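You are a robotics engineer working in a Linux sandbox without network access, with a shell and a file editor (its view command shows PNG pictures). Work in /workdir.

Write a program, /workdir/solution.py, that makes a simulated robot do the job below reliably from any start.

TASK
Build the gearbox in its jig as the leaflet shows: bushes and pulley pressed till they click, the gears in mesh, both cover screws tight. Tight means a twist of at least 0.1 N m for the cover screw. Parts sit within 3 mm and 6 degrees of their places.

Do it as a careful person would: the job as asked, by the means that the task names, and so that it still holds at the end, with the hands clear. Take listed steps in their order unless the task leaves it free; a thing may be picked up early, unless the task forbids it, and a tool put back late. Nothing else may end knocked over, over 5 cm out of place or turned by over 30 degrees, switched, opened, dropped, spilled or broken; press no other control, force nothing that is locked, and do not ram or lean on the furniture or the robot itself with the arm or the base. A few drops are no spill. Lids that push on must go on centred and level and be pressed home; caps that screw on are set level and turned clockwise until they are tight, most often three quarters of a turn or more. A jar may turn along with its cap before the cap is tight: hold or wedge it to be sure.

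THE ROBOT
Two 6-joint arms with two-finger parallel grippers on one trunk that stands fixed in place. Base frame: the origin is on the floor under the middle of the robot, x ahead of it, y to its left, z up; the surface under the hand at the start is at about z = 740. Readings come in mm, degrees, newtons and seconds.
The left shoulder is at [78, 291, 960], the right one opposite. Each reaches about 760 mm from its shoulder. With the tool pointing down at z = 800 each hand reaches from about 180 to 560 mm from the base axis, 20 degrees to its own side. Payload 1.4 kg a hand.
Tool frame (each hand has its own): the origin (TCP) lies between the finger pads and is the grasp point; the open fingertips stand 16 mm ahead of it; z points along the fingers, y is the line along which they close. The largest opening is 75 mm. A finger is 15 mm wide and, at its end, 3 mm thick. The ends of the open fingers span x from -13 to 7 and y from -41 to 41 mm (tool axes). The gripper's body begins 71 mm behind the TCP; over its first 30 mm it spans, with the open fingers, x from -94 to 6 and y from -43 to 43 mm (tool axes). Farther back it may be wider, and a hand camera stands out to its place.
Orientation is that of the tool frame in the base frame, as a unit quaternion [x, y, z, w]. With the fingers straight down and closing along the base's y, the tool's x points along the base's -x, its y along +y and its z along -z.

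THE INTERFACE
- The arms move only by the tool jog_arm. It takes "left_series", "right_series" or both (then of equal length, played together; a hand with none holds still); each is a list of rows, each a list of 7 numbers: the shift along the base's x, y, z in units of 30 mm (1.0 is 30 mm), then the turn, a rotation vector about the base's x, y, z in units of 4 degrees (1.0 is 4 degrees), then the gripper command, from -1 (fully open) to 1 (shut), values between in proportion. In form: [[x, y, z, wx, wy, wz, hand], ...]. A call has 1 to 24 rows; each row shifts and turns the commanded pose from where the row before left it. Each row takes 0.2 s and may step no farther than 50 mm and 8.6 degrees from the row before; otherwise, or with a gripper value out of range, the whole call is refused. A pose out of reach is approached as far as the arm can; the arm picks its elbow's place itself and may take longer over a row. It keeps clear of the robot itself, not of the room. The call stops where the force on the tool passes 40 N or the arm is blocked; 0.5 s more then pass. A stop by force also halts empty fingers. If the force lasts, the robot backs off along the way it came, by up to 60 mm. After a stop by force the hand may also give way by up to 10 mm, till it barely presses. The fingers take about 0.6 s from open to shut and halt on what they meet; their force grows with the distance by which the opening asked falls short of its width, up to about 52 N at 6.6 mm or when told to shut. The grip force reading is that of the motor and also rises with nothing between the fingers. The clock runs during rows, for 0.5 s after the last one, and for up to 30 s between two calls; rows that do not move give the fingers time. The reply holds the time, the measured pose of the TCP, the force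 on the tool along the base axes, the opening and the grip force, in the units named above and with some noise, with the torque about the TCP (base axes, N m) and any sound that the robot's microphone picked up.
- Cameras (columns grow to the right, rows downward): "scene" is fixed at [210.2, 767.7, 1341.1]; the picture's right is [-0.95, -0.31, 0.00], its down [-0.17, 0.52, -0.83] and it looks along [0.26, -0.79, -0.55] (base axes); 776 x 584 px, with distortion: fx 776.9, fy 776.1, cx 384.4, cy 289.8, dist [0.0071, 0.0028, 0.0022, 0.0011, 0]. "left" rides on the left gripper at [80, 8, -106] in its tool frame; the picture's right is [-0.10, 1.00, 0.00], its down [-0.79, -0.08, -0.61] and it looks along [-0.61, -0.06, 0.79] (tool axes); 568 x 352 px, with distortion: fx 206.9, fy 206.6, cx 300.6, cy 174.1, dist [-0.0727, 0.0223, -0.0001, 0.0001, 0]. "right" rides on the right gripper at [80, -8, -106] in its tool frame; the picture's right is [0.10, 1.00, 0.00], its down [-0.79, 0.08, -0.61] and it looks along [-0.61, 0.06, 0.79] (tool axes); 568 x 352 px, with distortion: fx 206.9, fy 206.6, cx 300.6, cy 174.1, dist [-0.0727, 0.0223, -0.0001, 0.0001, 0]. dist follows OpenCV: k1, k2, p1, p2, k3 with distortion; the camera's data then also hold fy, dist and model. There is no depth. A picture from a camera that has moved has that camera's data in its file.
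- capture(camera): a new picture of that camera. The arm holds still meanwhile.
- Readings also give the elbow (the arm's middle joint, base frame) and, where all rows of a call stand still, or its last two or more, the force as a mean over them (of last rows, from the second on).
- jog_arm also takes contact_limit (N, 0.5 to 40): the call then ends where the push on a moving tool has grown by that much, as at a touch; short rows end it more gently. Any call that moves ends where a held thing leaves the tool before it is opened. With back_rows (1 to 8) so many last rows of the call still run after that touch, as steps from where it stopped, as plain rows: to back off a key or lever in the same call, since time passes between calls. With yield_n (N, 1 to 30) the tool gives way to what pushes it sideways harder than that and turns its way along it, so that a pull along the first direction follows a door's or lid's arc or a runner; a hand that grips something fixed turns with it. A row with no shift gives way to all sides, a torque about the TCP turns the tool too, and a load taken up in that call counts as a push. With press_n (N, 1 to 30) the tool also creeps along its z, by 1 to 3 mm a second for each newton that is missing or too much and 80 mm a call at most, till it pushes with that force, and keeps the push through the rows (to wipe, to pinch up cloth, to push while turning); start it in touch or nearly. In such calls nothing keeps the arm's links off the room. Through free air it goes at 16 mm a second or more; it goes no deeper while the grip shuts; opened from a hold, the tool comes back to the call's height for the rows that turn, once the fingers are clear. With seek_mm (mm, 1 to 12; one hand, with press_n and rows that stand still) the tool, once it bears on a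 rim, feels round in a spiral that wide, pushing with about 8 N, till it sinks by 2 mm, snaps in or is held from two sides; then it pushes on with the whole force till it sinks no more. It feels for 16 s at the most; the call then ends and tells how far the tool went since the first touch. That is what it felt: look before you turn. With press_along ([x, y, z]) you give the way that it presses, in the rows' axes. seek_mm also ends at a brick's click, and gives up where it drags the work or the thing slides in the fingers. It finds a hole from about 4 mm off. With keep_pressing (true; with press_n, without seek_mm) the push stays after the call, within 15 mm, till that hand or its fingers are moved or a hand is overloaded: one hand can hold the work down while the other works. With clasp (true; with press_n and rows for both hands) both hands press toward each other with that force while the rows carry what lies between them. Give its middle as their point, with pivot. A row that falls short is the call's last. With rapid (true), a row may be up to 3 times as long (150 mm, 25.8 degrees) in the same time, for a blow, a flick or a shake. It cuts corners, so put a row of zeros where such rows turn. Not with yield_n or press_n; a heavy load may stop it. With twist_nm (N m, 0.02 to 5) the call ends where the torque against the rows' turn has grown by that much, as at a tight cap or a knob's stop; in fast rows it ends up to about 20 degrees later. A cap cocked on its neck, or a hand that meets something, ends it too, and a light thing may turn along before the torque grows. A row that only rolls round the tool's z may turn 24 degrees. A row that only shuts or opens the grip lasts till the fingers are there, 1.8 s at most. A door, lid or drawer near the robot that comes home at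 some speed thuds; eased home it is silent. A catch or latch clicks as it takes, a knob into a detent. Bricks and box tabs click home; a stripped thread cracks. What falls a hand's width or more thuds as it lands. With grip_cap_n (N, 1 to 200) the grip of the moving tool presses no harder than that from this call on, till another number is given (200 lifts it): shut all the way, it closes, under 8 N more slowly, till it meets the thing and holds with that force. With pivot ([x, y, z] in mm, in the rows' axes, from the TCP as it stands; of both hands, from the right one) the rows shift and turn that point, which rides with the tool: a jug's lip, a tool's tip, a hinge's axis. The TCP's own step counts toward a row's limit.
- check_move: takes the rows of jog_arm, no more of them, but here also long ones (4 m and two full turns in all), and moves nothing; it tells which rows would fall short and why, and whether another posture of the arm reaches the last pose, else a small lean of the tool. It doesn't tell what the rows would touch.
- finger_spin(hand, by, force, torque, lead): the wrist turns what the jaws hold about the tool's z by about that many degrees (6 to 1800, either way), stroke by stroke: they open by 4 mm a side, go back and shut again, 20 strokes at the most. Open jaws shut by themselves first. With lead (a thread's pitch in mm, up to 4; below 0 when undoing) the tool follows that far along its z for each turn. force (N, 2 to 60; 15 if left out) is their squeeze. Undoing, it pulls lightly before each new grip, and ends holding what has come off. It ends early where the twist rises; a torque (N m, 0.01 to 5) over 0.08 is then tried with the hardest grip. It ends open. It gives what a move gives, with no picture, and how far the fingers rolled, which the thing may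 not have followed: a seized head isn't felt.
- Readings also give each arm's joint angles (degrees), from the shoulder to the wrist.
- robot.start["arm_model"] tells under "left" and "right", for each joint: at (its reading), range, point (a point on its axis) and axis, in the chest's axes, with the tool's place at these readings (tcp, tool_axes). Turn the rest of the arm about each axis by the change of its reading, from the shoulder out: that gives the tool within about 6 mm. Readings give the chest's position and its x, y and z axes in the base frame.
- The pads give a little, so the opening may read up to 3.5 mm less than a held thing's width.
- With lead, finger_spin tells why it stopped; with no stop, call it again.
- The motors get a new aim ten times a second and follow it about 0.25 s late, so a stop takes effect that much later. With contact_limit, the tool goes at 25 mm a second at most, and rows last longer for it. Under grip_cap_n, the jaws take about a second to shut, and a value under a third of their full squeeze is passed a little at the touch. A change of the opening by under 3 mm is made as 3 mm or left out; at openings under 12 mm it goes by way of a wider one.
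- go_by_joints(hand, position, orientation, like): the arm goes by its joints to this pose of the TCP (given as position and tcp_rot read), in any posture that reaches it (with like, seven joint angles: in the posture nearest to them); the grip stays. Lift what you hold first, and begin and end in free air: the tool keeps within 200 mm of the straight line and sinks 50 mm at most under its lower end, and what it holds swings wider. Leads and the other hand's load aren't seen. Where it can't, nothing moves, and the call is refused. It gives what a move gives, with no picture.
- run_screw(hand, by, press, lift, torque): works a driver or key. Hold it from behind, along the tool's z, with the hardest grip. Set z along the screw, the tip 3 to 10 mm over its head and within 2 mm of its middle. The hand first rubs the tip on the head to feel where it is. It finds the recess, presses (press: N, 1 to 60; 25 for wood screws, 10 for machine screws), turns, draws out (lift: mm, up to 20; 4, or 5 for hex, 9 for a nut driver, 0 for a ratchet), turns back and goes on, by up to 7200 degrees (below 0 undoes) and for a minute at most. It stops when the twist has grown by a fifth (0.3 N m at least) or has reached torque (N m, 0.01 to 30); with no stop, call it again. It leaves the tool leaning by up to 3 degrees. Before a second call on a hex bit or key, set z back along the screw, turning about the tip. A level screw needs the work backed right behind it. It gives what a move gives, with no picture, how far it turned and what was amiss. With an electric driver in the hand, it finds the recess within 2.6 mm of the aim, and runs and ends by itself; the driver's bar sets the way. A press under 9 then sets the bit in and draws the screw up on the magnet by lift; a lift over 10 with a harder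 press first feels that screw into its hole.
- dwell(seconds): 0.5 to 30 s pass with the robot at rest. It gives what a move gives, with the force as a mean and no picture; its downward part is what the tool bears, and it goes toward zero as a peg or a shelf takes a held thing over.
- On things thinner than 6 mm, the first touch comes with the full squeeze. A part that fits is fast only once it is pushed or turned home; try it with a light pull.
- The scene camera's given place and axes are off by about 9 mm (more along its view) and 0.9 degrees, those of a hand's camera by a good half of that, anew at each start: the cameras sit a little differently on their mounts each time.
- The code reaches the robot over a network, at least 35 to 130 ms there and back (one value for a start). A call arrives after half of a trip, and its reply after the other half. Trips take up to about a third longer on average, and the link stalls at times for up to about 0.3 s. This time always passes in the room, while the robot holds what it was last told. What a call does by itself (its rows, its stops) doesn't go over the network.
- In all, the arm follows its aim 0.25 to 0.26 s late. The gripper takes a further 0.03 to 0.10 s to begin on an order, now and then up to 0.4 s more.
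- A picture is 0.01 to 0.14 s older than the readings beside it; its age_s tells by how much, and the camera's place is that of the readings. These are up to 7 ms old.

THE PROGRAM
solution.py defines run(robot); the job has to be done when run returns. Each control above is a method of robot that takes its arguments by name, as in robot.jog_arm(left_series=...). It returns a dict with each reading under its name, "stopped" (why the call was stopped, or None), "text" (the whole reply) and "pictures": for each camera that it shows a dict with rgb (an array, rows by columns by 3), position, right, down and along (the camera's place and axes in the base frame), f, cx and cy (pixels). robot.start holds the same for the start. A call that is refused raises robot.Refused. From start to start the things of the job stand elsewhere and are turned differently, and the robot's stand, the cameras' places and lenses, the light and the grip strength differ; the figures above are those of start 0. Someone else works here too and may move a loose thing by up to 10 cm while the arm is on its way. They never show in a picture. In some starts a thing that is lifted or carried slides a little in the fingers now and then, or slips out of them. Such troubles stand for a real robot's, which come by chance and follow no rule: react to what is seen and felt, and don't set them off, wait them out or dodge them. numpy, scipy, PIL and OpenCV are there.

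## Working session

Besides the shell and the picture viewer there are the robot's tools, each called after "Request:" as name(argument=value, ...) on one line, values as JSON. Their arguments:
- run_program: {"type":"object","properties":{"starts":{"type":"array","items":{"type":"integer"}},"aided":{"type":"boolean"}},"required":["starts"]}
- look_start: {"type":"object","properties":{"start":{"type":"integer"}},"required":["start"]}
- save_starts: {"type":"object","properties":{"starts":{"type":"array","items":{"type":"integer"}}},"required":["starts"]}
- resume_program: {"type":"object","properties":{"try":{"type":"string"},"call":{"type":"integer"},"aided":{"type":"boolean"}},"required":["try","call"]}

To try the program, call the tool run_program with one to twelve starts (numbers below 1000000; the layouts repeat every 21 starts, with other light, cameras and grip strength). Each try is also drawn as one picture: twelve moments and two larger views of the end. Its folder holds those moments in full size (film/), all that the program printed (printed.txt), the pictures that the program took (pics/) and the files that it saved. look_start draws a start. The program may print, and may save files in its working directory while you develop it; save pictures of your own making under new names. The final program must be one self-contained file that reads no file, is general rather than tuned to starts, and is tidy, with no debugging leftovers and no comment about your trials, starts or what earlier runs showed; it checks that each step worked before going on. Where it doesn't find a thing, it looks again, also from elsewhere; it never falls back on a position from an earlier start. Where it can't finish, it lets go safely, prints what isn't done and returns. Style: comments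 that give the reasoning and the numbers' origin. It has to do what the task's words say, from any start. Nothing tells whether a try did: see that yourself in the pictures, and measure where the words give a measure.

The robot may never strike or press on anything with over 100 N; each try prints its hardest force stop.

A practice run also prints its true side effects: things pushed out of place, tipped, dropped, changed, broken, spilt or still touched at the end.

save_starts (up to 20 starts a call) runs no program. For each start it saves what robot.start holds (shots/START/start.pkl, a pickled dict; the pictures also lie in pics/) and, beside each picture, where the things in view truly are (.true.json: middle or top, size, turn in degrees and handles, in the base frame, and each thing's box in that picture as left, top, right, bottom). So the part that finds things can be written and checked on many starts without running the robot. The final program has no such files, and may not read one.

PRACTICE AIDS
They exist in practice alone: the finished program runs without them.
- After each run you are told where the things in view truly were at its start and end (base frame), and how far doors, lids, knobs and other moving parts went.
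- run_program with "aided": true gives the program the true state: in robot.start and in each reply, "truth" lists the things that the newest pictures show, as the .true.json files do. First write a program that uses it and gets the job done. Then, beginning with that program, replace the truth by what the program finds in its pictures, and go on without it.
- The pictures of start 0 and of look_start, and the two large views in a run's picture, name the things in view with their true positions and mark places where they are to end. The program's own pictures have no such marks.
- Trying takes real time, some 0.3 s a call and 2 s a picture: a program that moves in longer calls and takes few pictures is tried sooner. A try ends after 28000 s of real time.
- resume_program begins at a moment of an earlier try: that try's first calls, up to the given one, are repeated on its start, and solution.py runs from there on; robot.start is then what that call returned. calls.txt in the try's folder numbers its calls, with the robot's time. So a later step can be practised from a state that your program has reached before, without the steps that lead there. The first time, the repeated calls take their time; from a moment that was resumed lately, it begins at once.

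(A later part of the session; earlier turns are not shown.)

```bash
cd /workdir; cat src/i_survey.py; cat devlib.py; sed -i 's/from ex15 import/from dev_run import/' solution.py; cat solution.py
```

```text
from h_cell import *
# ---------------------------------------------------------------- finding the jig and the parts

# The loose parts in the order in which they are sought, the plainest first: how many there are, their
# materials, the height at which they show best, and their least width and their area at that height.
KIT = {"case": (1, [BLACK], 13, 30, 8500), "cover": (1, [GLASS], 11, 30, 8500), "blue gear": (1, [BLUE], 4, 22, 1740),
       "cream gear": (1, [CREAM], 4, 22, 1740), "pulley": (1, [RED], 7, 15, 800), "spacer": (1, [RED], 4.5, 4, 150),
       "pinion": (1, [BRASS], 5, 9, 330), "bush": (3, [BRASS], 7, 4, 160), "screw": (2, [STEEL, WHITE], 3.5, 3, 180)}
RACK = {"stepped shaft": (-160, -200, 4), "short shaft": (-125, -200, 4), "black shaft": (-90, -200, 4)}
OUR_SIDE = np.array([(-240, -312), (175, 318)])     # from the jig: between the bench's edges, the leaflet and the other kit
MATCH = 0.45                                        # a part's outline matches by 0.6 to 0.9 where it lies, and under 0.3 elsewhere


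class Survey(Cell):
    """Finds the jig, calibrates the arms on it, and finds the parts."""

    def glimpses(self):
        """Pictures that may show the jig, each with the doubt of its camera's pose."""
        scene_doubt, hand_doubt = spread_of(shift=(12, 12, 12), turns=(1, 1, 1)), spread_of(shift=(25, 25, 10), turns=(3, 3, 3))
        yield View(self.robot.start["pictures"]["scene"]), scene_doubt
        for side, y in (("left", 110), ("right", -110)):
            self.make_room(self.arms[side])
            self.travel(self.arms[side], pose((380, y, 1030), tool_axes(0, 25)))
            yield self.picture(side), hand_doubt
            yield self.picture("scene"), scene_doubt

    def find_jig(self):
        for view, spread in self.glimpses():
            found = fixtures(Chart((300, -400), (800, 400)).plate(view))
            landmarks = [found[name] for name in ("jig", "rack", "holder")]
            swing_view(view, landmarks, list(found.values()), 1.4)
            matched, expected = fit_view(view, landmarks, lambda: list(found.values()), view.given, spread, 7)[2:]
            self.tell("jig", found["jig"].at, matched, expected)
            if matched > max(150, 0.5 * expected):
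                self.fixtures, self.landmarks = found, landmarks
                self.parts = [Part(name, pose(self.jig + at)) for name, at in RACK.items()]
                self.keep_off = [Thing("parts", [box(*OUR_SIDE.T, (0, 27), UNKNOWN)], pose(self.jig))]
                return
        raise Failed("the jig is not to be seen")

    def calibrate(self, arm):
        """Look at the jig in unlike postures till the arm's errors are known. Gives the views."""
        self.make_room(arm)
        outward, views, fingers = 1 if arm.side == "left" else -1, [], 0
        # Each: how far to the arm's side of the jig to aim, from how far, the hand's pitch and its yaw from the arm's plane.
        postures = ((0, 320, 10, 0), (40, 250, -10, 0), (60, 220, 25, -50), (0, 200, 25, 50), (20, 190, 0, -100),
                    (0, 180, 40, 0), (-40, 190, -20, 40), (0, 170, 10, 0))
        for number, (aside, distance, pitch, yaw) in enumerate(postures * 2):
            if len(views) >= 7 and number >= len(postures) and fingers >= 2:
                return views
            target, space = self.jig + (-20, aside * outward, 10), self.space(arm, 75)
            for farther, flatter in itertools.product((0, 30, 60), range(0, 41, 8)):
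                R = tool_axes(heading(target - BASES[arm.side]) + yaw * outward, pitch + flatter)
                T = pose(target - R @ (camera_mount(arm.side)[:3, 3] + (distance + farther) * unit(np.array([-0.25, 0, 1]))), R)
                opening = (75, 0)[number % 2]
                if arm.calibration.joints_for(T)[1] > 3 and space.room(T) > (25, 25, 18, 13)[min(len(views), 3)] \
                        and space.route(T) is not None:
                    self.travel(arm, T, opening)
                    view = self.look(arm)
                    views += [view] * (view.matched > 0)
                    fingers += self.sight_fingers(arm, view)
                    break
        if len(views) < 5 or not fingers:
            raise Failed(f"the {arm.side} camera does not make out the jig and its own fingers")
        return views

    def fit_outline(self, part, sightings, doubt=0.0, known=None, sag=0.0):
        """Match a part on the bench to its outline in some views, searching `doubt` mm around first.
        It is expected at the pose `known`, and the cameras' height may be off by `sag` mm.
        Gives the share of the outline that matches."""
        if doubt:
            seek_thing(part, sightings, disc(doubt), np.arange(-3, 4) * 50 / part.reach if part.oblong else (0,))
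        spread = spread_of(shift=(1.4, 1.4, sag), turns=(sag / 4, sag / 4, 3 * part.oblong), lever=part.at - part.centre)
        return fit_thing(part, sightings, spread, known)

    def find_leaflet(self, views):
        """The leaflet stands close behind the parts, so the hands have to know where."""
        standing = [self.fixtures[name] for name in ("jig", "holder", "driver")]
        chart = Chart(self.jig[:2] + (70, -310), self.jig[:2] + (230, 300))
        x, y, yaw = chart.foot_of_sheet({view: view.open_to(standing + view.hands) for view in views}, 420)
        self.tell("leaflet", x - self.jig[0], y - self.jig[1], yaw)
        self.fixtures["leaflet"] = Thing("leaflet", [sheet(-1, -215, 215)], upright(x, y, TABLE, yaw))

    def trials(self, name, patch):
        """The poses in which a part could make this patch on a chart."""
        middle = patch.mean(0)
        yaw = heading(np.linalg.eigh(np.cov(patch.T))[1][:, 1])
        if name == "screw":
            return [lying(*(middle - 19 * circle(np.radians(way))[:2]), way) for way in (yaw, yaw + 180)]
        return [upright(*middle, TABLE, yaw)]

    def search(self, name, chart, masks):
        """The places on a chart where the views show a part of this kind, the best match first."""
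        materials, height, thinnest, area = KIT[name][1:]
        found = []
        patches = [patch for patch in chart.patches(chart.shares(masks, height, materials), thinnest)
                   if 0.35 < len(patch) * chart.STEP ** 2 / area < 3]
        for patch in patches[:12]:
            middle = np.r_[patch.mean(0), TABLE + height]
            pixels = {view: view.project(middle)[0] for view in masks}
            views = [view for view, pixel in pixels.items() if view.shows(pixel, 8) and masks[view][int(pixel[1]), int(pixel[0])]]
            views = sorted(views, key=lambda view: norm(view.eye - middle) / view.focal[0])[:3]
            parts = [Part(name, T) for T in self.trials(name, patch)]
            shares = [self.fit_outline(part, [(view, self.things + view.hands + [part]) for view in views], 9 if part.reach > 40 else 4)
                      for part in parts]
            self.tell("candidate", name, middle, round(len(patch) * chart.STEP ** 2 / area, 2), len(views), np.array(shares))
            found.append((max(shares), parts[np.argmax(shares)]))
        return [part for share, part in sorted(found, key=lambda pair: -pair[0]) if share > MATCH]

    def find_in(self, views, wanted, low, high):
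        """Add the parts named in `wanted` that the views show between two corners. Gives the names still wanted."""
        standing = [thing for name, thing in self.fixtures.items() if name != "bench"]
        masks = {view: view.open_to(standing + view.hands) for view in views}
        chart, wanted = Chart(low, high), list(wanted)
        for part, view in itertools.product(self.parts, views):
            view.cover_up(masks[view], part)
        for name in [name for name in KIT if name in wanted]:
            for part in self.search(name, chart, masks):
                if name in wanted and all(gap_to(part.centre[None], other)[0] > 2 for other in self.parts):
                    wanted.remove(name)
                    self.parts.append(part)
                    for view in views:
                        view.cover_up(masks[view], part)
        return wanted

    def sweep(self, distance, aside):
        """Views that together cover our side of the bench, each turned `aside` from the arm's plane."""
        views = []
        for side, spots in (("left", ((-150, 60), (-150, 220), (50, 220), (100, 60))),
                            ("right", ((-150, -90), (-110, -250), (70, -230), (100, -70)))):
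            for spot in spots:
                target = self.jig + (*spot, 0)
                views.append(self.peer(target, distance, 65, heading(target - BASES[side]) + aside, self.arms[side]))
        return [view for view in views if view]

    def find_parts(self, wanted, views=None):
        """Look over the bench, again and from elsewhere if need be, till all the wanted parts are found."""
        for distance, aside in ((230, 0), (180, 45), (180, -45), (160, 0)):
            wanted, views = self.find_in(views or self.sweep(distance, aside), wanted, *(self.jig[:2] + OUR_SIDE)), None
            if not wanted:
                return
        raise Failed("not to be found: " + ", ".join(wanted))

    def survey(self):
        self.find_jig()
        views = self.calibrate(self.arms["right"]) + self.calibrate(self.arms["left"])
        for view in views:
            view.T = self.arms[view.side].calibration.expect(view.joints, view.play)[0]
        views += self.sweep(230, 0)
        self.find_leaflet(views)
        self.find_parts([name for name, (count, *_) in KIT.items() for _ in range(count)], views)
        self.keep_off = []
import sys,pickle,time; sys.path.insert(0,'/workdir/src')
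from b_kin import *
from f_world import *
KIND={'gearbox case':'case','gearbox cover':'cover','flanged bush':'bush','cream double gear':'cream gear','brass pinion':'pinion','gear spacer':'spacer','cover screw':'screw','red pulley':'pulley'}
def true_things(truth):
    out=[]
    for t in truth:
        k=KIND.get(t['name'],t['name'])
        if k not in SHAPES: continue
        th=Part(k,None); c=np.array(t['centre'],float)
        if k=='screw':
            th.T=lying(*(c-16.7*circle(np.radians(t['yaw']+180)))[:2],t['yaw']+180)
        else: th.T=upright(c[0],c[1],t['foot_top_z'][0],t['yaw'])
        if not any(o.name==k and norm(o.at-th.at)<3 for o in out): out.append(th)
    return out
def layout(s):
    import json
    T=[]
    for c in('scene','left','right'): T+=json.load(open(f'/workdir/shots/{s%21}/pics/000_{c}.true.json'))['things']
    parts=true_things(T); st=[p for p in parts if p.name=='stepped shaft'][0]
    return st.at[:2]+[160,200],parts
import sys; sys.path.insert(0,'/workdir')
from dev_run import run
```

Request:
run_program(starts=[0,1,3,5,8,10,13,14,19], aided=true)

```text
start 0: the program ran to its end; ended at 3189 s after 2023 calls; force stops 0; side effects: none; picture: runs/031_start0/film.png
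truly, at the start (base frame, mm): gearbox case middle [391.0, 157.0, 753.0], turned -94.0 degrees; stepped shaft middle [380.0, -160.0, 774.0], turned -90.0 degrees; short shaft middle [415.0, -160.0, 767.0], turned -90.0 degrees; black shaft middle [450.0, -160.0, 777.0], turned -90.0 degrees; brass pinion middle [394.0, -211.0, 753.0], turned 7.0 degrees; cream double gear middle [415.0, 25.0, 753.0], turned 174.0 degrees; gear spacer middle [403.0, -34.0, 744.0], turned 98.0 degrees; blue gear middle [612.0, -216.0, 748.0], turned -130.0 degrees; gearbox cover middle [556.0, 287.0, 751.0], turned 40.0 degrees; flanged bush middle [338.0, -68.0, 747.0], turned -143.0 degrees; flanged bush middle [347.0, 279.0, 747.0], turned 52.0 degrees; flanged bush middle [534.0, -105.0, 747.0], turned -109.0 degrees; cover screw middle [457.0, 132.0, 744.0], turned 156.0 degrees; cover screw middle [626.0, 36.0, 744.0], turned -154.0 degrees; red pulley middle [584.0, 177.0, 747.0], turned 82.0 degrees; long socket screw middle [384.0, -272.0, 806.0], turned -90.0 degrees
truly, at the end (base frame, mm): gearbox case middle [540.0, 40.0, 763.0], turned -90.0 degrees; short shaft middle [540.0, 40.0, 775.0], turned -65.0 degrees; black shaft middle [540.0, 8.0, 785.0], turned -66.0 degrees; brass pinion middle [540.0, 72.0, 779.0], turned 47.0 degrees; cream double gear middle [540.0, 40.0, 779.0], turned -159.0 degrees; blue gear middle [539.0, 8.0, 784.0], turned -100.0 degrees; gearbox cover middle [540.0, 40.0, 787.0], turned -91.0 degrees; flanged bush middle [540.0, 72.0, 759.0], turned -73.0 degrees; cover screw middle [540.0, 105.0, 786.0], turned -41.0 degrees; cover screw middle [540.0, -25.0, 786.0], turned -172.0 degrees; red pulley middle [540.0, 72.0, 808.0], turned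 64.0 degrees; guide column middle [385.0, -340.0, 794.0], turned -90.0 degrees; long socket screw middle [384.0, -272.0, 806.0], turned -90.0 degrees; long socket screw middle [416.0, -272.0, 806.0], turned -90.0 degrees; guide column middle [430.0, -340.0, 794.0], turned -90.0 degrees; blue hex key middle [476.0, -272.0, 797.0], turned -90.0 degrees
The gearbox is built.

start 1: the program ran to its end; ended at 6415 s after 4307 calls; force stops 2, the hardest at 40 N; side effects: none; picture: runs/031_start1/film.png
truly, at the start (base frame, mm): gearbox case middle [411.0, 159.0, 753.0], turned -96.0 degrees; stepped shaft middle [430.0, -210.0, 774.0], turned -90.0 degrees; short shaft middle [465.0, -210.0, 767.0], turned -90.0 degrees; black shaft middle [500.0, -210.0, 777.0], turned -90.0 degrees; brass pinion middle [670.0, -70.0, 753.0], turned 168.0 degrees; cream double gear middle [424.0, -41.0, 753.0], turned -55.0 degrees; gear spacer middle [473.0, 79.0, 744.0], turned -139.0 degrees; blue gear middle [633.0, -266.0, 748.0], turned 18.0 degrees; gearbox cover middle [567.0, 183.0, 751.0], turned -102.0 degrees; flanged bush middle [377.0, -278.0, 747.0], turned -42.0 degrees; flanged bush middle [504.0, -57.0, 747.0], turned 131.0 degrees; flanged bush middle [481.0, 39.0, 747.0], turned -95.0 degrees; cover screw middle [537.0, -131.0, 744.0], turned 106.0 degrees; cover screw middle [526.0, 18.0, 744.0], turned -129.0 degrees; red pulley middle [655.0, 160.0, 747.0], turned -33.0 degrees; guide column middle [435.0, -390.0, 794.0], turned -90.0 degrees
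truly, at the end (base frame, mm): gearbox case middle [590.0, -10.0, 763.0], turned -90.0 degrees; short shaft middle [590.0, -10.0, 775.0], turned -47.0 degrees; black shaft middle [590.0, -42.0, 785.0], turned -54.0 degrees; brass pinion middle [590.0, 23.0, 779.0], turned 146.0 degrees; cream double gear middle [590.0, -9.0, 779.0], turned -89.0 degrees; blue gear middle [590.0, -41.0, 784.0], turned 41.0 degrees; gearbox cover middle [590.0, -9.0, 787.0], turned -90.0 degrees; flanged bush middle [590.0, -42.0, 759.0], turned 3.0 degrees; flanged bush middle [590.0, 22.0, 759.0], turned -96.0 degrees; cover screw middle [590.0, -75.0, 786.0], turned -77.0 degrees; cover screw middle [590.0, 55.0, 786.0], turned -14.0 degrees; red pulley middle [590.0, 23.0, 808.0], turned -51.0 degrees; long socket screw middle [434.0, -322.0, 806.0], turned -90.0 degrees; guide column middle [435.0, -390.0, 794.0], turned -90.0 degrees; long socket screw middle [466.0, -322.0, 806.0], turned -90.0 degrees; guide column middle [480.0, -390.0, 794.0], turned -90.0 degrees
The gearbox is built.

start 3: the program ran to its end; ended at 5807 s after 3591 calls; force stops 1, the hardest at 40 N; side effects: none; picture: runs/031_start3/film.png
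truly, at the start (base frame, mm): gearbox case middle [338.0, 267.0, 753.0], turned -95.0 degrees; stepped shaft middle [380.0, -110.0, 774.0], turned -90.0 degrees; short shaft middle [415.0, -110.0, 767.0], turned -90.0 degrees; black shaft middle [450.0, -110.0, 777.0], turned -90.0 degrees; brass pinion middle [428.0, 127.0, 753.0], turned 134.0 degrees; cream double gear middle [425.0, -6.0, 753.0], turned 172.0 degrees; gear spacer middle [450.0, -161.0, 744.0], turned -114.0 degrees; blue gear middle [338.0, 30.0, 748.0], turned 31.0 degrees; gearbox cover middle [475.0, 293.0, 751.0], turned -162.0 degrees; flanged bush middle [533.0, -41.0, 747.0], turned -174.0 degrees; flanged bush middle [610.0, 15.0, 747.0], turned -142.0 degrees; flanged bush middle [633.0, 137.0, 747.0], turned -65.0 degrees; cover screw middle [336.0, 158.0, 744.0], turned 125.0 degrees; cover screw middle [550.0, -172.0, 744.0], turned -163.0 degrees; red pulley middle [603.0, 277.0, 747.0], turned -39.0 degrees; slide table middle [376.0, -440.0, 761.0], turned -90.0 degrees
truly, at the end (base frame, mm): gearbox case middle [540.0, 90.0, 763.0], turned -90.0 degrees; stepped shaft middle [540.0, 122.0, 782.0], turned -67.0 degrees; short shaft middle [540.0, 90.0, 775.0], turned -69.0 degrees; black shaft middle [540.0, 58.0, 785.0], turned -65.0 degrees; brass pinion middle [540.0, 122.0, 779.0], turned 131.0 degrees; cream double gear middle [540.0, 90.0, 779.0], turned -154.0 degrees; blue gear middle [540.0, 58.0, 784.0], turned 22.0 degrees; gearbox cover middle [540.0, 89.0, 787.0], turned 89.0 degrees; flanged bush middle [540.0, 58.0, 759.0], turned -172.0 degrees; cover screw middle [540.0, 155.0, 786.0], turned -85.0 degrees; cover screw middle [540.0, 25.0, 786.0],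 turned -24.0 degrees; red pulley middle [603.0, 277.0, 747.0], turned -39.0 degrees; guide column middle [385.0, -290.0, 794.0], turned -90.0 degrees; guide column middle [430.0, -290.0, 794.0], turned -90.0 degrees; long socket screw middle [384.0, -222.0, 806.0], turned -90.0 degrees; long socket screw middle [416.0, -222.0, 806.0], turned -90.0 degrees
Gave up: the screw does not run down. Not done: screw, pulley

start 5: the program ran to its end; ended at 1355 s after 827 calls; force stops 0; side effects: none; picture: runs/031_start5/film.png
truly, at the start (base frame, mm): gearbox case middle [299.0, 173.0, 753.0], turned -99.0 degrees; stepped shaft middle [330.0, -210.0, 774.0], turned -90.0 degrees; short shaft middle [365.0, -210.0, 767.0], turned -90.0 degrees; black shaft middle [400.0, -210.0, 777.0], turned -90.0 degrees; brass pinion middle [411.0, -154.0, 753.0], turned -152.0 degrees; cream double gear middle [325.0, -18.0, 753.0], turned -36.0 degrees; gear spacer middle [300.0, 55.0, 744.0], turned -13.0 degrees; blue gear middle [570.0, 63.0, 748.0], turned -134.0 degrees; gearbox cover middle [499.0, 211.0, 751.0], turned -11.0 degrees; flanged bush middle [357.0, -121.0, 747.0], turned 122.0 degrees; flanged bush middle [366.0, 234.0, 747.0], turned -150.0 degrees; flanged bush middle [539.0, -267.0, 747.0], turned 53.0 degrees; cover screw middle [490.0, -157.0, 744.0], turned 147.0 degrees; cover screw middle [290.0, -124.0, 744.0], turned -165.0 degrees; red pulley middle [568.0, -49.0, 747.0], turned -54.0 degrees; blue hex key middle [426.0, -322.0, 797.0], turned -90.0 degrees
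truly, at the end (base frame, mm): gearbox case middle [490.0, -10.0, 763.0], turned -90.0 degrees; stepped shaft middle [490.0, 22.0, 782.0], turned -61.0 degrees; short shaft middle [490.0, -10.0, 775.0], turned -68.0 degrees; black shaft middle [490.0, -42.0, 785.0], turned -66.0 degrees; brass pinion middle [491.0, 22.0, 779.0], turned -110.0 degrees; cream double gear middle [491.0, -10.0, 779.0], turned 3.0 degrees; blue gear middle [490.0, -42.0, 784.0], turned -154.0 degrees; gearbox cover middle [490.0, -10.0, 787.0], turned -91.0 degrees; flanged bush middle [490.0, 22.0, 759.0], turned 147.0 degrees; cover screw middle [490.0, 55.0, 786.0], turned -109.0 degrees; cover screw middle [490.0, -75.0, 786.0], turned 29.0 degrees; red pulley middle [490.0, 22.0, 808.0], turned -32.0 degrees; long socket screw middle [334.0, -322.0, 806.0], turned -90.0 degrees; blue hex key middle [426.0, -322.0, 797.0], turned -90.0 degrees; long socket screw middle [366.0, -322.0, 806.0], turned -90.0 degrees; guide column middle [335.0, -390.0, 794.0], turned -90.0 degrees
The gearbox is built.

start 8: the program ran to its end; ended at 568 s after 381 calls; force stops 0; side effects: none; picture: runs/031_start8/film.png
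truly, at the start (base frame, mm): gearbox case middle [339.0, 89.0, 753.0], turned -78.0 degrees; stepped shaft middle [330.0, -260.0, 774.0], turned -90.0 degrees; short shaft middle [365.0, -260.0, 767.0], turned -90.0 degrees; black shaft middle [400.0, -260.0, 777.0], turned -90.0 degrees; brass pinion middle [478.0, -212.0, 753.0], turned 94.0 degrees; cream double gear middle [339.0, -84.0, 753.0], turned 8.0 degrees; gear spacer middle [389.0, -129.0, 744.0], turned 1.0 degrees; blue gear middle [564.0, -4.0, 748.0], turned -79.0 degrees; gearbox cover middle [434.0, 143.0, 751.0], turned -92.0 degrees; flanged bush middle [413.0, -196.0, 747.0], turned 174.0 degrees; flanged bush middle [357.0, -185.0, 747.0], turned 146.0 degrees; flanged bush middle [565.0, 89.0, 747.0], turned 23.0 degrees; cover screw middle [348.0, -315.0, 744.0], turned 127.0 degrees; cover screw middle [314.0, -220.0, 744.0], turned 143.0 degrees; red pulley middle [503.0, 97.0, 747.0], turned 104.0 degrees; long socket screw middle [334.0, -372.0, 806.0], turned -90.0 degrees
truly, at the end (base frame, mm): gearbox case middle [490.0, -60.0, 763.0], turned -90.0 degrees; stepped shaft middle [302.0, -257.0, 756.0], turned -117.0 degrees; short shaft middle [365.0, -260.0, 767.0], turned -90.0 degrees; black shaft middle [400.0, -260.0, 777.0], turned -90.0 degrees; brass pinion middle [478.0, -212.0, 753.0], turned 94.0 degrees; cream double gear middle [339.0, -84.0, 753.0], turned 8.0 degrees; gear spacer middle [389.0, -129.0, 744.0], turned 1.0 degrees; blue gear middle [564.0, -4.0, 748.0], turned -79.0 degrees; gearbox cover middle [434.0, 143.0, 751.0], turned -92.0 degrees; flanged bush middle [490.0, -60.0, 759.0], turned -178.0 degrees; flanged bush middle [490.0, -92.0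, 759.0], turned 155.0 degrees; flanged bush middle [490.0, -28.0, 759.0], turned 7.0 degrees; cover screw middle [348.0, -315.0, 744.0], turned 127.0 degrees; cover screw middle [314.0, -220.0, 744.0], turned 143.0 degrees; red pulley middle [503.0, 97.0, 747.0], turned 104.0 degrees; long socket screw middle [334.0, -372.0, 806.0], turned -90.0 degrees
Gave up: not to be found: stepped shaft. Not done: stepped shaft, short shaft, black shaft, cream gear, pinion, spacer, blue gear, cover, screw, screw, pulley

start 10: the program ran to its end; ended at 5580 s after 4060 calls; force stops 2, the hardest at 40 N; side effects: none; picture: runs/031_start10/film.png
truly, at the start (base frame, mm): gearbox case middle [460.0, 49.0, 753.0], turned -82.0 degrees; stepped shaft middle [430.0, -310.0, 774.0], turned -90.0 degrees; short shaft middle [465.0, -310.0, 767.0], turned -90.0 degrees; black shaft middle [500.0, -310.0, 777.0], turned -90.0 degrees; brass pinion middle [682.0, -147.0, 753.0], turned 140.0 degrees; cream double gear middle [425.0, -181.0, 753.0], turned 179.0 degrees; gear spacer middle [583.0, -262.0, 744.0], turned -51.0 degrees; blue gear middle [548.0, 96.0, 748.0], turned -38.0 degrees; gearbox cover middle [685.0, 129.0, 751.0], turned -5.0 degrees; flanged bush middle [407.0, -239.0, 747.0], turned -177.0 degrees; flanged bush middle [373.0, -10.0, 747.0], turned -66.0 degrees; flanged bush middle [675.0, 39.0, 747.0], turned -157.0 degrees; cover screw middle [457.0, -77.0, 744.0], turned -1.0 degrees; cover screw middle [402.0, -358.0, 744.0], turned 19.0 degrees; red pulley middle [494.0, -184.0, 747.0], turned -42.0 degrees; long socket screw middle [434.0, -422.0, 806.0], turned -90.0 degrees
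truly, at the end (base frame, mm): gearbox case middle [590.0, -110.0, 763.0], turned -90.0 degrees; stepped shaft middle [590.0, -77.0, 782.0], turned -111.0 degrees; short shaft middle [590.0, -109.0, 775.0], turned -82.0 degrees; black shaft middle [590.0, -141.0, 785.0], turned -36.0 degrees; brass pinion middle [590.0, -77.0, 779.0], turned 132.0 degrees; cream double gear middle [590.0, -109.0, 779.0], turned 157.0 degrees; blue gear middle [590.0, -141.0, 784.0], turned -70.0 degrees; gearbox cover middle [590.0, -109.0, 787.0], turned -91.0 degrees; flanged bush middle [590.0, -78.0, 759.0], turned -126.0 degrees; cover screw middle [590.0, -45.0, 786.0], turned -45.0 degrees; cover screw middle [402.0, -358.0, 744.0], turned 19.0 degrees; red pulley middle [442.0, -239.0, 747.0], turned -44.0 degrees; long socket screw middle [434.0, -422.0, 806.0], turned -90.0 degrees; long socket screw middle [466.0, -422.0, 806.0], turned -90.0 degrees; blue hex key middle [526.0, -422.0, 797.0], turned -90.0 degrees; guide column middle [435.0, -490.0, 794.0], turned -90.0 degrees
Gave up: the screw does not run down. Not done: screw, screw, pulley

start 13: the program ran to its end; ended at 202 s after 108 calls; force stops 0; side effects: none; picture: runs/031_start13/film.png
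truly, at the start (base frame, mm): gearbox case middle [385.0, 130.0, 753.0], turned -90.0 degrees; stepped shaft middle [380.0, -260.0, 774.0], turned -90.0 degrees; short shaft middle [415.0, -260.0, 767.0], turned -90.0 degrees; black shaft middle [450.0, -260.0, 777.0], turned -90.0 degrees; brass pinion middle [633.0, -308.0, 753.0], turned 45.0 degrees; cream double gear middle [420.0, 0.0, 753.0], turned -45.0 degrees; gear spacer middle [338.0, -145.0, 744.0], turned 88.0 degrees; blue gear middle [410.0, -129.0, 748.0], turned -55.0 degrees; gearbox cover middle [508.0, 148.0, 751.0], turned -2.0 degrees; flanged bush middle [355.0, 16.0, 747.0], turned -114.0 degrees; flanged bush middle [320.0, 102.0, 747.0], turned 115.0 degrees; flanged bush middle [627.0, -23.0, 747.0], turned -132.0 degrees; cover screw middle [590.0, -263.0, 744.0], turned 84.0 degrees; cover screw middle [316.0, -239.0, 744.0], turned -90.0 degrees; red pulley middle [628.0, 61.0, 747.0], turned 154.0 degrees; long socket screw middle [384.0, -372.0, 806.0], turned -90.0 degrees
truly, at the end (base frame, mm): gearbox case middle [385.0, 130.0, 753.0], turned -90.0 degrees; stepped shaft middle [380.0, -260.0, 774.0], turned -90.0 degrees; short shaft middle [415.0, -260.0, 767.0], turned -90.0 degrees; black shaft middle [450.0, -260.0, 777.0], turned -90.0 degrees; brass pinion middle [633.0, -308.0, 753.0], turned 45.0 degrees; cream double gear middle [420.0, 0.0, 753.0], turned -45.0 degrees; gear spacer middle [338.0, -145.0, 744.0], turned 88.0 degrees; blue gear middle [410.0, -129.0, 748.0], turned -55.0 degrees; gearbox cover middle [508.0, 148.0, 751.0], turned -2.0 degrees; flanged bush middle [369.0, -55.0, 747.0], turned -145.0 degrees; flanged bush middle [320.0, 102.0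, 747.0], turned 115.0 degrees; flanged bush middle [627.0, -23.0, 747.0], turned -132.0 degrees; cover screw middle [590.0, -263.0, 744.0], turned 84.0 degrees; cover screw middle [316.0, -239.0, 744.0], turned -90.0 degrees; red pulley middle [628.0, 61.0, 747.0], turned 154.0 degrees; long socket screw middle [384.0, -372.0, 806.0], turned -90.0 degrees
Gave up: not to be found: screw. Not done: case, bush, bush, bush, stepped shaft, short shaft, black shaft, cream gear, pinion, spacer, blue gear, cover, screw, screw, pulley

start 14: the program ran to its end; ended at 1864 s after 1177 calls; force stops 0; side effects: none; picture: runs/031_start14/film.png
truly, at the start (base frame, mm): gearbox case middle [370.0, 74.0, 753.0], turned 80.0 degrees; stepped shaft middle [380.0, -310.0, 774.0], turned -90.0 degrees; short shaft middle [415.0, -310.0, 767.0], turned -90.0 degrees; black shaft middle [450.0, -310.0, 777.0], turned -90.0 degrees; brass pinion middle [427.0, -254.0, 753.0], turned -144.0 degrees; cream double gear middle [419.0, -176.0, 753.0], turned -93.0 degrees; gear spacer middle [327.0, -199.0, 744.0], turned 27.0 degrees; blue gear middle [536.0, -251.0, 748.0], turned 173.0 degrees; gearbox cover middle [518.0, 92.0, 751.0], turned -79.0 degrees; flanged bush middle [417.0, -123.0, 747.0], turned -80.0 degrees; flanged bush middle [567.0, -387.0, 747.0], turned 136.0 degrees; flanged bush middle [340.0, -238.0, 747.0], turned 95.0 degrees; cover screw middle [449.0, -32.0, 744.0], turned 43.0 degrees; cover screw middle [605.0, -95.0, 744.0], turned -156.0 degrees; red pulley middle [603.0, 120.0, 747.0], turned -17.0 degrees; guide column middle [385.0, -490.0, 794.0], turned -90.0 degrees
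truly, at the end (base frame, mm): gearbox case middle [540.0, -110.0, 763.0], turned 90.0 degrees; short shaft middle [540.0, -110.0, 775.0], turned -63.0 degrees; black shaft middle [539.0, -142.0, 785.0], turned -76.0 degrees; brass pinion middle [540.0, -78.0, 779.0], turned -133.0 degrees; cream double gear middle [540.0, -110.0, 779.0], turned -108.0 degrees; blue gear middle [539.0, -142.0, 784.0], turned -180.0 degrees; gearbox cover middle [539.0, -110.0, 787.0], turned -90.0 degrees; flanged bush middle [540.0, -78.0, 759.0], turned -72.0 degrees; cover screw middle [540.0, -175.0, 786.0], turned -84.0 degrees; cover screw middle [540.0, -45.0, 786.0], turned -117.0 degrees; red pulley middle [540.0, -78.0, 808.0], turned -38.0 degrees; long socket screw middle [384.0, -422.0, 806.0], turned -90.0 degrees; long socket screw middle [416.0, -422.0, 806.0], turned -90.0 degrees; blue hex key middle [476.0, -422.0, 797.0], turned -90.0 degrees; guide column middle [385.0, -490.0, 794.0], turned -90.0 degrees; guide column middle [430.0, -490.0, 794.0], turned -90.0 degrees
The gearbox is built.

start 19: the program ran to its end; ended at 1380 s after 813 calls; force stops 0; side effects: none; picture: runs/031_start19/film.png
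truly, at the start (base frame, mm): gearbox case middle [374.0, 175.0, 753.0], turned -87.0 degrees; stepped shaft middle [330.0, -160.0, 774.0], turned -90.0 degrees; short shaft middle [365.0, -160.0, 767.0], turned -90.0 degrees; black shaft middle [400.0, -160.0, 777.0], turned -90.0 degrees; brass pinion middle [485.0, -100.0, 753.0], turned 114.0 degrees; cream double gear middle [371.0, 53.0, 753.0], turned 27.0 degrees; gear spacer middle [535.0, -71.0, 744.0], turned 139.0 degrees; blue gear middle [350.0, -29.0, 748.0], turned 30.0 degrees; gearbox cover middle [504.0, 253.0, 751.0], turned -14.0 degrees; flanged bush middle [622.0, 68.0, 747.0], turned 36.0 degrees; flanged bush middle [418.0, -67.0, 747.0], turned -73.0 degrees; flanged bush middle [334.0, -97.0, 747.0], turned -148.0 degrees; cover screw middle [283.0, -62.0, 744.0], turned 130.0 degrees; cover screw middle [418.0, -108.0, 744.0], turned -116.0 degrees; red pulley middle [605.0, -19.0, 747.0], turned -160.0 degrees; long socket screw middle [334.0, -272.0, 806.0], turned -90.0 degrees
truly, at the end (base frame, mm): gearbox case middle [490.0, 40.0, 763.0], turned -90.0 degrees; stepped shaft middle [490.0, 72.0, 782.0], turned -57.0 degrees; short shaft middle [490.0, 40.0, 775.0], turned -59.0 degrees; black shaft middle [490.0, 8.0, 785.0], turned -70.0 degrees; brass pinion middle [490.0, 72.0, 779.0], turned 137.0 degrees; cream double gear middle [490.0, 40.0, 779.0], turned -13.0 degrees; blue gear middle [490.0, 9.0, 784.0], turned 34.0 degrees; gearbox cover middle [490.0, 41.0, 787.0], turned -91.0 degrees; flanged bush middle [490.0, 72.0, 759.0], turned 53.0 degrees; cover screw middle [490.0, -25.0, 786.0], turned -3.0 degrees; cover screw middle [490.0, 105.0, 786.0], turned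 -17.0 degrees; red pulley middle [490.0, 72.0, 808.0], turned -137.0 degrees; guide column middle [335.0, -340.0, 794.0], turned -90.0 degrees; long socket screw middle [334.0, -272.0, 806.0], turned -90.0 degrees; blue hex key middle [426.0, -272.0, 797.0], turned -90.0 degrees; long socket screw middle [366.0, -272.0, 806.0], turned -90.0 degrees
The gearbox is built.
```

```bash
cd /workdir; for s in 0 1 3 5 8 10 13 14 19; do echo "== $s"; grep -E "FAILED|LOST|END|strokes|tight|early|aside|!!" runs/031_start$s/log.txt | grep -v "heard: snap" | cut -c1-170 | head -40; done
```

```text
== 0
strokes 3.56 left 25 [  49.5 -100.5] #440 t611 cpu39
tight -2.95 0 3.36
strokes 4.93 right 35 [ 80.5 -24.5] #679 t1057 cpu52
  !! 855 stopped in row 11 (right hand): the held thing left the tool; the commanded pose is now the measured one
  !! 865 stopped in row 11 (right hand): the held thing left the tool; the commanded pose is now the measured one
  !! 872 stopped in row 13 (right hand): the held thing left the tool; the commanded pose is now the measured one
  !! 879 stopped in row 11 (right hand): the held thing left the tool; the commanded pose is now the measured one
  !! 886 stopped in row 13 (right hand): the held thing left the tool; the commanded pose is now the measured one
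  !! 894 stopped in row 14 (right hand): the held thing left the tool; the commanded pose is now the measured one
  !! 904 stopped in row 11 (right hand): the held thing left the tool; the commanded pose is now the measured one
  !! 911 stopped in row 13 (right hand): the held thing left the tool; the commanded pose is now the measured one
  !! 920 stopped in row 11 (right hand): the held thing left the tool; the commanded pose is now the measured one
  !! 938 stopped in row 13 (right hand): the held thing left the tool; the commanded pose is now the measured one
  !! 947 stopped in row 14 (right hand): the held thing left the tool; the commanded pose is now the measured one
  !! 977 stopped in row 13 (right hand): the held thing left the tool; the commanded pose is now the measured one
  !! 985 stopped in row 12 (right hand): the held thing left the tool; the commanded pose is now the measured one
  !! 994 stopped in row 12 (right hand): the held thing left the tool; the commanded pose is now the measured one
  !! 1003 stopped in row 13 (right hand): the held thing left the tool; the commanded pose is now the measured one
  !! 1013 stopped in row 14 (right hand): the held thing left the tool; the commanded pose is now the measured one
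  !! 1022 stopped in row 12 (right hand): the held thing left the tool; the commanded pose is now the measured one
  !! 1038 stopped in row 14 (right hand): the held thing left the tool; the commanded pose is now the measured one
  !! 1046 stopped in row 14 (right hand): the held thing left the tool; the commanded pose is now the measured one
  !! 1056 stopped in row 12 (right hand): the held thing left the tool; the commanded pose is now the measured one
  !! 1065 stopped in row 12 (right hand): the held thing left the tool; the commanded pose is now the measured one
  !! 1074 stopped in row 12 (right hand): the held thing left the tool; the commanded pose is now the measured one
  !! 1093 stopped in row 13 (right hand): the held thing left the tool; the commanded pose is now the measured one
  !! 1103 stopped in row 12 (right hand): the held thing left the tool; the commanded pose is now the measured one
  !! 1113 stopped in row 13 (right hand): the held thing left the tool; the commanded pose is now the measured one
  !! 1123 stopped in row 15 (right hand): the held thing left the tool; the commanded pose is now the measured one
  !! 1133 stopped in row 12 (right hand): the held thing left the tool; the commanded pose is now the measured one
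FAILED the screw does not run down
strokes 4.93 right 35 [ 80.5 -24.5] #1137 t1802 cpu61
  !! 1144 stopped in row 14 (right hand): the held thing left the tool; the commanded pose is now the measured one
  !! 1154 stopped in row 12 (right hand): the held thing left the tool; the commanded pose is now the measured one
  !! 1162 stopped in row 14 (right hand): the held thing left the tool; the commanded pose is now the measured one
  !! 1171 stopped in row 13 (right hand): the held thing left the tool; the commanded pose is now the measured one
  !! 1188 stopped in row 14 (right hand): the held thing left the tool; the commanded pose is now the measured one
  !! 1196 stopped in row 15 (right hand): the held thing left the tool; the commanded pose is now the measured one
  !! 1205 stopped in row 12 (right hand): the held thing left the tool; the commanded pose is now the measured one
  !! 1215 stopped in row 15 (right hand): the held thing left the tool; the commanded pose is now the measured one
== 1
strokes 5.91 left 40 [ 20.8 -69.2] #499 t666 cpu43
  !! 698 stopped in row 10 (left hand): the held thing left the tool; the commanded pose is now the measured one
  !! 708 stopped in row 13 (left hand): the held thing left the tool; the commanded pose is now the measured one
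  !! 716 stopped in row 13 (left hand): the held thing left the tool; the commanded pose is now the measured one
  !! 733 stopped in row 10 (left hand): the held thing left the tool; the commanded pose is now the measured one
  !! 743 stopped in row 10 (left hand): the held thing left the tool; the commanded pose is now the measured one
  !! 753 stopped in row 12 (left hand): the held thing left the tool; the commanded pose is now the measured one
  !! 761 stopped in row 11 (left hand): the held thing left the tool; the commanded pose is now the measured one
  !! 769 stopped in row 10 (left hand): the held thing left the tool; the commanded pose is now the measured one
  !! 789 stopped in row 12 (left hand): the held thing left the tool; the commanded pose is now the measured one
  !! 806 stopped in row 12 (left hand): the force on the tool passed its limit at 40 N (the readings are from after the
  !! 840 stopped in row 12 (left hand): the held thing left the tool; the commanded pose is now the measured one
  !! 848 stopped in row 11 (left hand): the held thing left the tool; the commanded pose is now the measured one
  !! 856 stopped in row 13 (left hand): the held thing left the tool; the commanded pose is now the measured one
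  !! 874 stopped in row 10 (left hand): the held thing left the tool; the commanded pose is now the measured one
  !! 884 stopped in row 11 (left hand): the held thing left the tool; the commanded pose is now the measured one
  !! 892 stopped in row 11 (left hand): the held thing left the tool; the commanded pose is now the measured one
  !! 902 stopped in row 11 (left hand): the held thing left the tool; the commanded pose is now the measured one
  !! 910 stopped in row 12 (left hand): the held thing left the tool; the commanded pose is now the measured one
  !! 937 stopped in row 13 (left hand): the held thing left the tool; the commanded pose is now the measured one
  !! 947 stopped in row 13 (left hand): the held thing left the tool; the commanded pose is now the measured one
  !! 957 stopped in row 13 (left hand): the held thing left the tool; the commanded pose is now the measured one
  !! 987 stopped in row 7 (left hand): the held thing left the tool; the commanded pose is now the measured one
  !! 997 stopped in row 11 (left hand): the held thing left the tool; the commanded pose is now the measured one
  !! 1005 stopped in row 13 (left hand): the held thing left the tool; the commanded pose is now the measured one
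  !! 1013 stopped in row 11 (left hand): the held thing left the tool; the commanded pose is now the measured one
  !! 1021 stopped in row 13 (left hand): the held thing left the tool; the commanded pose is now the measured one
  !! 1031 stopped in row 11 (left hand): the held thing left the tool; the commanded pose is now the measured one
FAILED the screw does not run down
strokes 5.9 left 40 [ 20.8 -69.2] #1035 t1509 cpu53
  !! 1043 stopped in row 11 (left hand): the held thing left the tool; the commanded pose is now the measured one
  !! 1053 stopped in row 13 (left hand): the held thing left the tool; the commanded pose is now the measured one
  !! 1071 stopped in row 13 (left hand): the held thing left the tool; the commanded pose is now the measured one
  !! 1081 stopped in row 13 (left hand): the held thing left the tool; the commanded pose is now the measured one
  !! 1099 stopped in row 11 (left hand): the held thing left the tool; the commanded pose is now the measured one
  !! 1109 stopped in row 7 (left hand): the held thing left the tool; the commanded pose is now the measured one
  !! 1117 stopped in row 13 (left hand): the held thing left the tool; the commanded pose is now the measured one
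  !! 1132 stopped in row 13 (left hand): the held thing left the tool; the commanded pose is now the measured one
  !! 1142 stopped in row 13 (left hand): the held thing left the tool; the commanded pose is now the measured one
  !! 1152 stopped in row 13 (left hand): the held thing left the tool; the commanded pose is now the measured one
== 3
LOST the bush is no longer where it was #77 t140 cpu14
  !! 378 stopped in row 6 (left hand): the held thing left the tool; the commanded pose is now the measured one
LOST the cover slipped out of the fingers #378 t563 cpu33
strokes 3.38 left 25 [ 65.8 -99.2] #433 t636 cpu38
  !! 574 stopped in row 23 (left hand): the held thing left the tool; the commanded pose is now the measured one
  !! 624 stopped in row 23 (left hand): the held thing left the tool; the commanded pose is now the measured one
tight -2.95 0 5.3
strokes 4.5 left 30 [ 30.5 -89.5] #777 t1244 cpu56
  !! 925 stopped in row 17 (left hand): the held thing left the tool; the commanded pose is now the measured one
  !! 935 stopped in row 11 (left hand): the held thing left the tool; the commanded pose is now the measured one
  !! 943 stopped in row 9 (left hand): the held thing left the tool; the commanded pose is now the measured one
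  !! 951 stopped in row 11 (left hand): the held thing left the tool; the commanded pose is now the measured one
  !! 961 stopped in row 15 (left hand): the held thing left the tool; the commanded pose is now the measured one
  !! 968 stopped in row 14 (left hand): the held thing left the tool; the commanded pose is now the measured one
  !! 978 stopped in row 11 (left hand): the held thing left the tool; the commanded pose is now the measured one
  !! 988 stopped in row 15 (left hand): the held thing left the tool; the commanded pose is now the measured one
  !! 995 stopped in row 11 (left hand): the held thing left the tool; the commanded pose is now the measured one
  !! 1005 stopped in row 15 (left hand): the held thing left the tool; the commanded pose is now the measured one
  !! 1015 stopped in row 11 (left hand): the held thing left the tool; the commanded pose is now the measured one
  !! 1025 stopped in row 15 (left hand): the held thing left the tool; the commanded pose is now the measured one
  !! 1033 stopped in row 15 (left hand): the held thing left the tool; the commanded pose is now the measured one
  !! 1040 stopped in row 15 (left hand): the held thing left the tool; the commanded pose is now the measured one
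  !! 1048 stopped in row 11 (left hand): the held thing left the tool; the commanded pose is now the measured one
  !! 1056 stopped in row 11 (left hand): the held thing left the tool; the commanded pose is now the measured one
  !! 1064 stopped in row 15 (left hand): the held thing left the tool; the commanded pose is now the measured one
  !! 1074 stopped in row 11 (left hand): the held thing left the tool; the commanded pose is now the measured one
  !! 1083 stopped in row 13 (left hand): the held thing left the tool; the commanded pose is now the measured one
  !! 1093 stopped in row 11 (left hand): the held thing left the tool; the commanded pose is now the measured one
  !! 1110 stopped in row 12 (left hand): the held thing left the tool; the commanded pose is now the measured one
  !! 1118 stopped in row 12 (left hand): the held thing left the tool; the commanded pose is now the measured one
  !! 1126 stopped in row 12 (left hand): the held thing left the tool; the commanded pose is now the measured one
  !! 1136 stopped in row 12 (left hand): the held thing left the tool; the commanded pose is now the measured one
  !! 1144 stopped in row 12 (left hand): the held thing left the tool; the commanded pose is now the measured one
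  !! 1154 stopped in row 12 (left hand): the held thing left the tool; the commanded pose is now the measured one
FAILED the screw does not run down
strokes 4.51 left 30 [ 23. -82.] #1158 t1890 cpu65
  !! 1175 stopped in row 11 (left hand): the held thing left the tool; the commanded pose is now the measured one
  !! 1185 stopped in row 11 (left hand): the held thing left the tool; the commanded pose is now the measured one
  !! 1194 stopped in row 11 (left hand): the held thing left the tool; the commanded pose is now the measured one
  !! 1203 stopped in row 11 (left hand): the held thing left the tool; the commanded pose is now the measured one
== 5
strokes 3.37 left 25 [  47.1 -102.9] #437 t610 cpu40
  !! 580 stopped in row 11 (left hand): the held thing left the tool; the commanded pose is now the measured one
tight -2.97 1 5.63
strokes 3.47 right 25 [104.5 -45.5] #657 t1024 cpu46
tight -1.3 3 2.52
END calls 827 pics 181 t 1355.0 cpu 51.65 MB 311
== 8
  !! 153 stopped in row 7 (right hand): the arm was blocked (hand on something outside); the commanded pose is now the 
FAILED the stepped shaft sticks 7 mm above its place
===== aside stepped shaft r y10 p20 at[ 330. -251.  793.] room13.3 least0.3
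LOST the stepped shaft is not between the fingers #299 t418 cpu20
END calls 381 pics 109 t 568.3 cpu 30.51 MB 302
== 10
strokes 5.42 right 35 [ 74.6 -15.4] #498 t684 cpu45
  !! 703 stopped in row 9 (right hand): the held thing left the tool; the commanded pose is now the measured one
  !! 713 stopped in row 7 (right hand): the held thing left the tool; the commanded pose is now the measured one
  !! 751 stopped in row 13 (right hand): the held thing left the tool; the commanded pose is now the measured one
  !! 760 stopped in row 8 (right hand): the held thing left the tool; the commanded pose is now the measured one
  !! 778 stopped in row 6 (right hand): the held thing left the tool; the commanded pose is now the measured one
  !! 797 stopped in row 11 (right hand): the force on the tool passed its limit at 40 N (the readings are from after th
  !! 807 stopped in row 10 (right hand): the held thing left the tool; the commanded pose is now the measured one
  !! 817 stopped in row 11 (right hand): the held thing left the tool; the commanded pose is now the measured one
  !! 827 stopped in row 12 (right hand): the held thing left the tool; the commanded pose is now the measured one
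  !! 837 stopped in row 12 (right hand): the held thing left the tool; the commanded pose is now the measured one
  !! 847 stopped in row 10 (right hand): the held thing left the tool; the commanded pose is now the measured one
  !! 856 stopped in row 12 (right hand): the held thing left the tool; the commanded pose is now the measured one
  !! 866 stopped in row 10 (right hand): the held thing left the tool; the commanded pose is now the measured one
  !! 876 stopped in row 10 (right hand): the held thing left the tool; the commanded pose is now the measured one
  !! 886 stopped in row 10 (right hand): the held thing left the tool; the commanded pose is now the measured one
  !! 896 stopped in row 12 (right hand): the held thing left the tool; the commanded pose is now the measured one
  !! 906 stopped in row 10 (right hand): the held thing left the tool; the commanded pose is now the measured one
  !! 916 stopped in row 10 (right hand): the held thing left the tool; the commanded pose is now the measured one
  !! 926 stopped in row 11 (right hand): the held thing left the tool; the commanded pose is now the measured one
  !! 936 stopped in row 10 (right hand): the held thing left the tool; the commanded pose is now the measured one
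  !! 946 stopped in row 10 (right hand): the held thing left the tool; the commanded pose is now the measured one
  !! 956 stopped in row 10 (right hand): the held thing left the tool; the commanded pose is now the measured one
  !! 966 stopped in row 10 (right hand): the held thing left the tool; the commanded pose is now the measured one
  !! 976 stopped in row 10 (right hand): the held thing left the tool; the commanded pose is now the measured one
  !! 986 stopped in row 10 (right hand): the held thing left the tool; the commanded pose is now the measured one
  !! 996 stopped in row 10 (right hand): the held thing left the tool; the commanded pose is now the measured one
  !! 1006 stopped in row 5 (right hand): the held thing left the tool; the commanded pose is now the measured one
  !! 1016 stopped in row 13 (right hand): the held thing left the tool; the commanded pose is now the measured one
  !! 1026 stopped in row 12 (right hand): the held thing left the tool; the commanded pose is now the measured one
  !! 1036 stopped in row 5 (right hand): the held thing left the tool; the commanded pose is now the measured one
  !! 1050 stopped in row 10 (right hand): the held thing left the tool; the commanded pose is now the measured one
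  !! 1060 stopped in row 12 (right hand): the held thing left the tool; the commanded pose is now the measured one
  !! 1070 stopped in row 12 (right hand): the held thing left the tool; the commanded pose is now the measured one
  !! 1080 stopped in row 10 (right hand): the held thing left the tool; the commanded pose is now the measured one
FAILED the screw does not run down
strokes 5.46 right 35 [ 74.6 -15.4] #1084 t1564 cpu56
  !! 1093 stopped in row 10 (right hand): the held thing left the tool; the commanded pose is now the measured one
  !! 1103 stopped in row 10 (right hand): the held thing left the tool; the commanded pose is now the measured one
  !! 1112 stopped in row 6 (right hand): the held thing left the tool; the commanded pose is now the measured one
== 13
END calls 108 pics 49 t 202.3 cpu 18.5 MB 365
== 14
LOST the bush is no longer where it was #127 t195 cpu17
strokes 4.07 right 30 [ 88.5 -31.5] #471 t648 cpu45
  !! 635 stopped in row 15 (right hand): the held thing left the tool; the commanded pose is now the measured one
  !! 643 stopped in row 17 (right hand): the held thing left the tool; the commanded pose is now the measured one
  !! 650 stopped in row 17 (right hand): the held thing left the tool; the commanded pose is now the measured one
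  !! 660 stopped in row 16 (right hand): the held thing left the tool; the commanded pose is now the measured one
  !! 669 stopped in row 16 (right hand): the held thing left the tool; the commanded pose is now the measured one
  !! 677 stopped in row 17 (right hand): the held thing left the tool; the commanded pose is now the measured one
  !! 685 stopped in row 17 (right hand): the held thing left the tool; the commanded pose is now the measured one
  !! 693 stopped in row 7 (right hand): the held thing left the tool; the commanded pose is now the measured one
  !! 701 stopped in row 7 (right hand): the held thing left the tool; the commanded pose is now the measured one
  !! 711 stopped in row 17 (right hand): the held thing left the tool; the commanded pose is now the measured one
  !! 721 stopped in row 7 (right hand): the held thing left the tool; the commanded pose is now the measured one
  !! 729 stopped in row 7 (right hand): the held thing left the tool; the commanded pose is now the measured one
  !! 737 stopped in row 7 (right hand): the held thing left the tool; the commanded pose is now the measured one
  !! 747 stopped in row 6 (right hand): the held thing left the tool; the commanded pose is now the measured one
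  !! 755 stopped in row 17 (right hand): the held thing left the tool; the commanded pose is now the measured one
  !! 764 stopped in row 17 (right hand): the held thing left the tool; the commanded pose is now the measured one
  !! 774 stopped in row 17 (right hand): the held thing left the tool; the commanded pose is now the measured one
  !! 784 stopped in row 7 (right hand): the held thing left the tool; the commanded pose is now the measured one
  !! 794 stopped in row 17 (right hand): the held thing left the tool; the commanded pose is now the measured one
  !! 803 stopped in row 17 (right hand): the held thing left the tool; the commanded pose is now the measured one
  !! 811 stopped in row 17 (right hand): the held thing left the tool; the commanded pose is now the measured one
FAILED the screw does not run down
strokes 4.07 right 30 [ 88.5 -31.5] #823 t1247 cpu52
  !! 865 stopped in row 8 (right hand): the held thing left the tool; the commanded pose is now the measured one
  !! 873 stopped in row 8 (right hand): the held thing left the tool; the commanded pose is now the measured one
  !! 881 stopped in row 9 (right hand): the held thing left the tool; the commanded pose is now the measured one
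  !! 890 stopped in row 8 (right hand): the held thing left the tool; the commanded pose is now the measured one
tight -2.8 0 3.0
strokes 3.29 right 25 [ 97. -68.] #978 t1488 cpu55
tight -1.58 4 3.86
END calls 1177 pics 229 t 1863.6 cpu 60.32 MB 364
== 19
strokes 3.23 left 25 [  58.8 -106.2] #428 t611 cpu37
  !! 562 stopped in row 16 (left hand): the held thing left the tool; the commanded pose is now the measured one
tight -2.96 0 6.52
strokes 3.54 right 25 [109.1 -40.9] #634 t1019 cpu43
tight -1.71 2 3.93
END calls 813 pics 179 t 1380.2 cpu 48.05 MB 366
```

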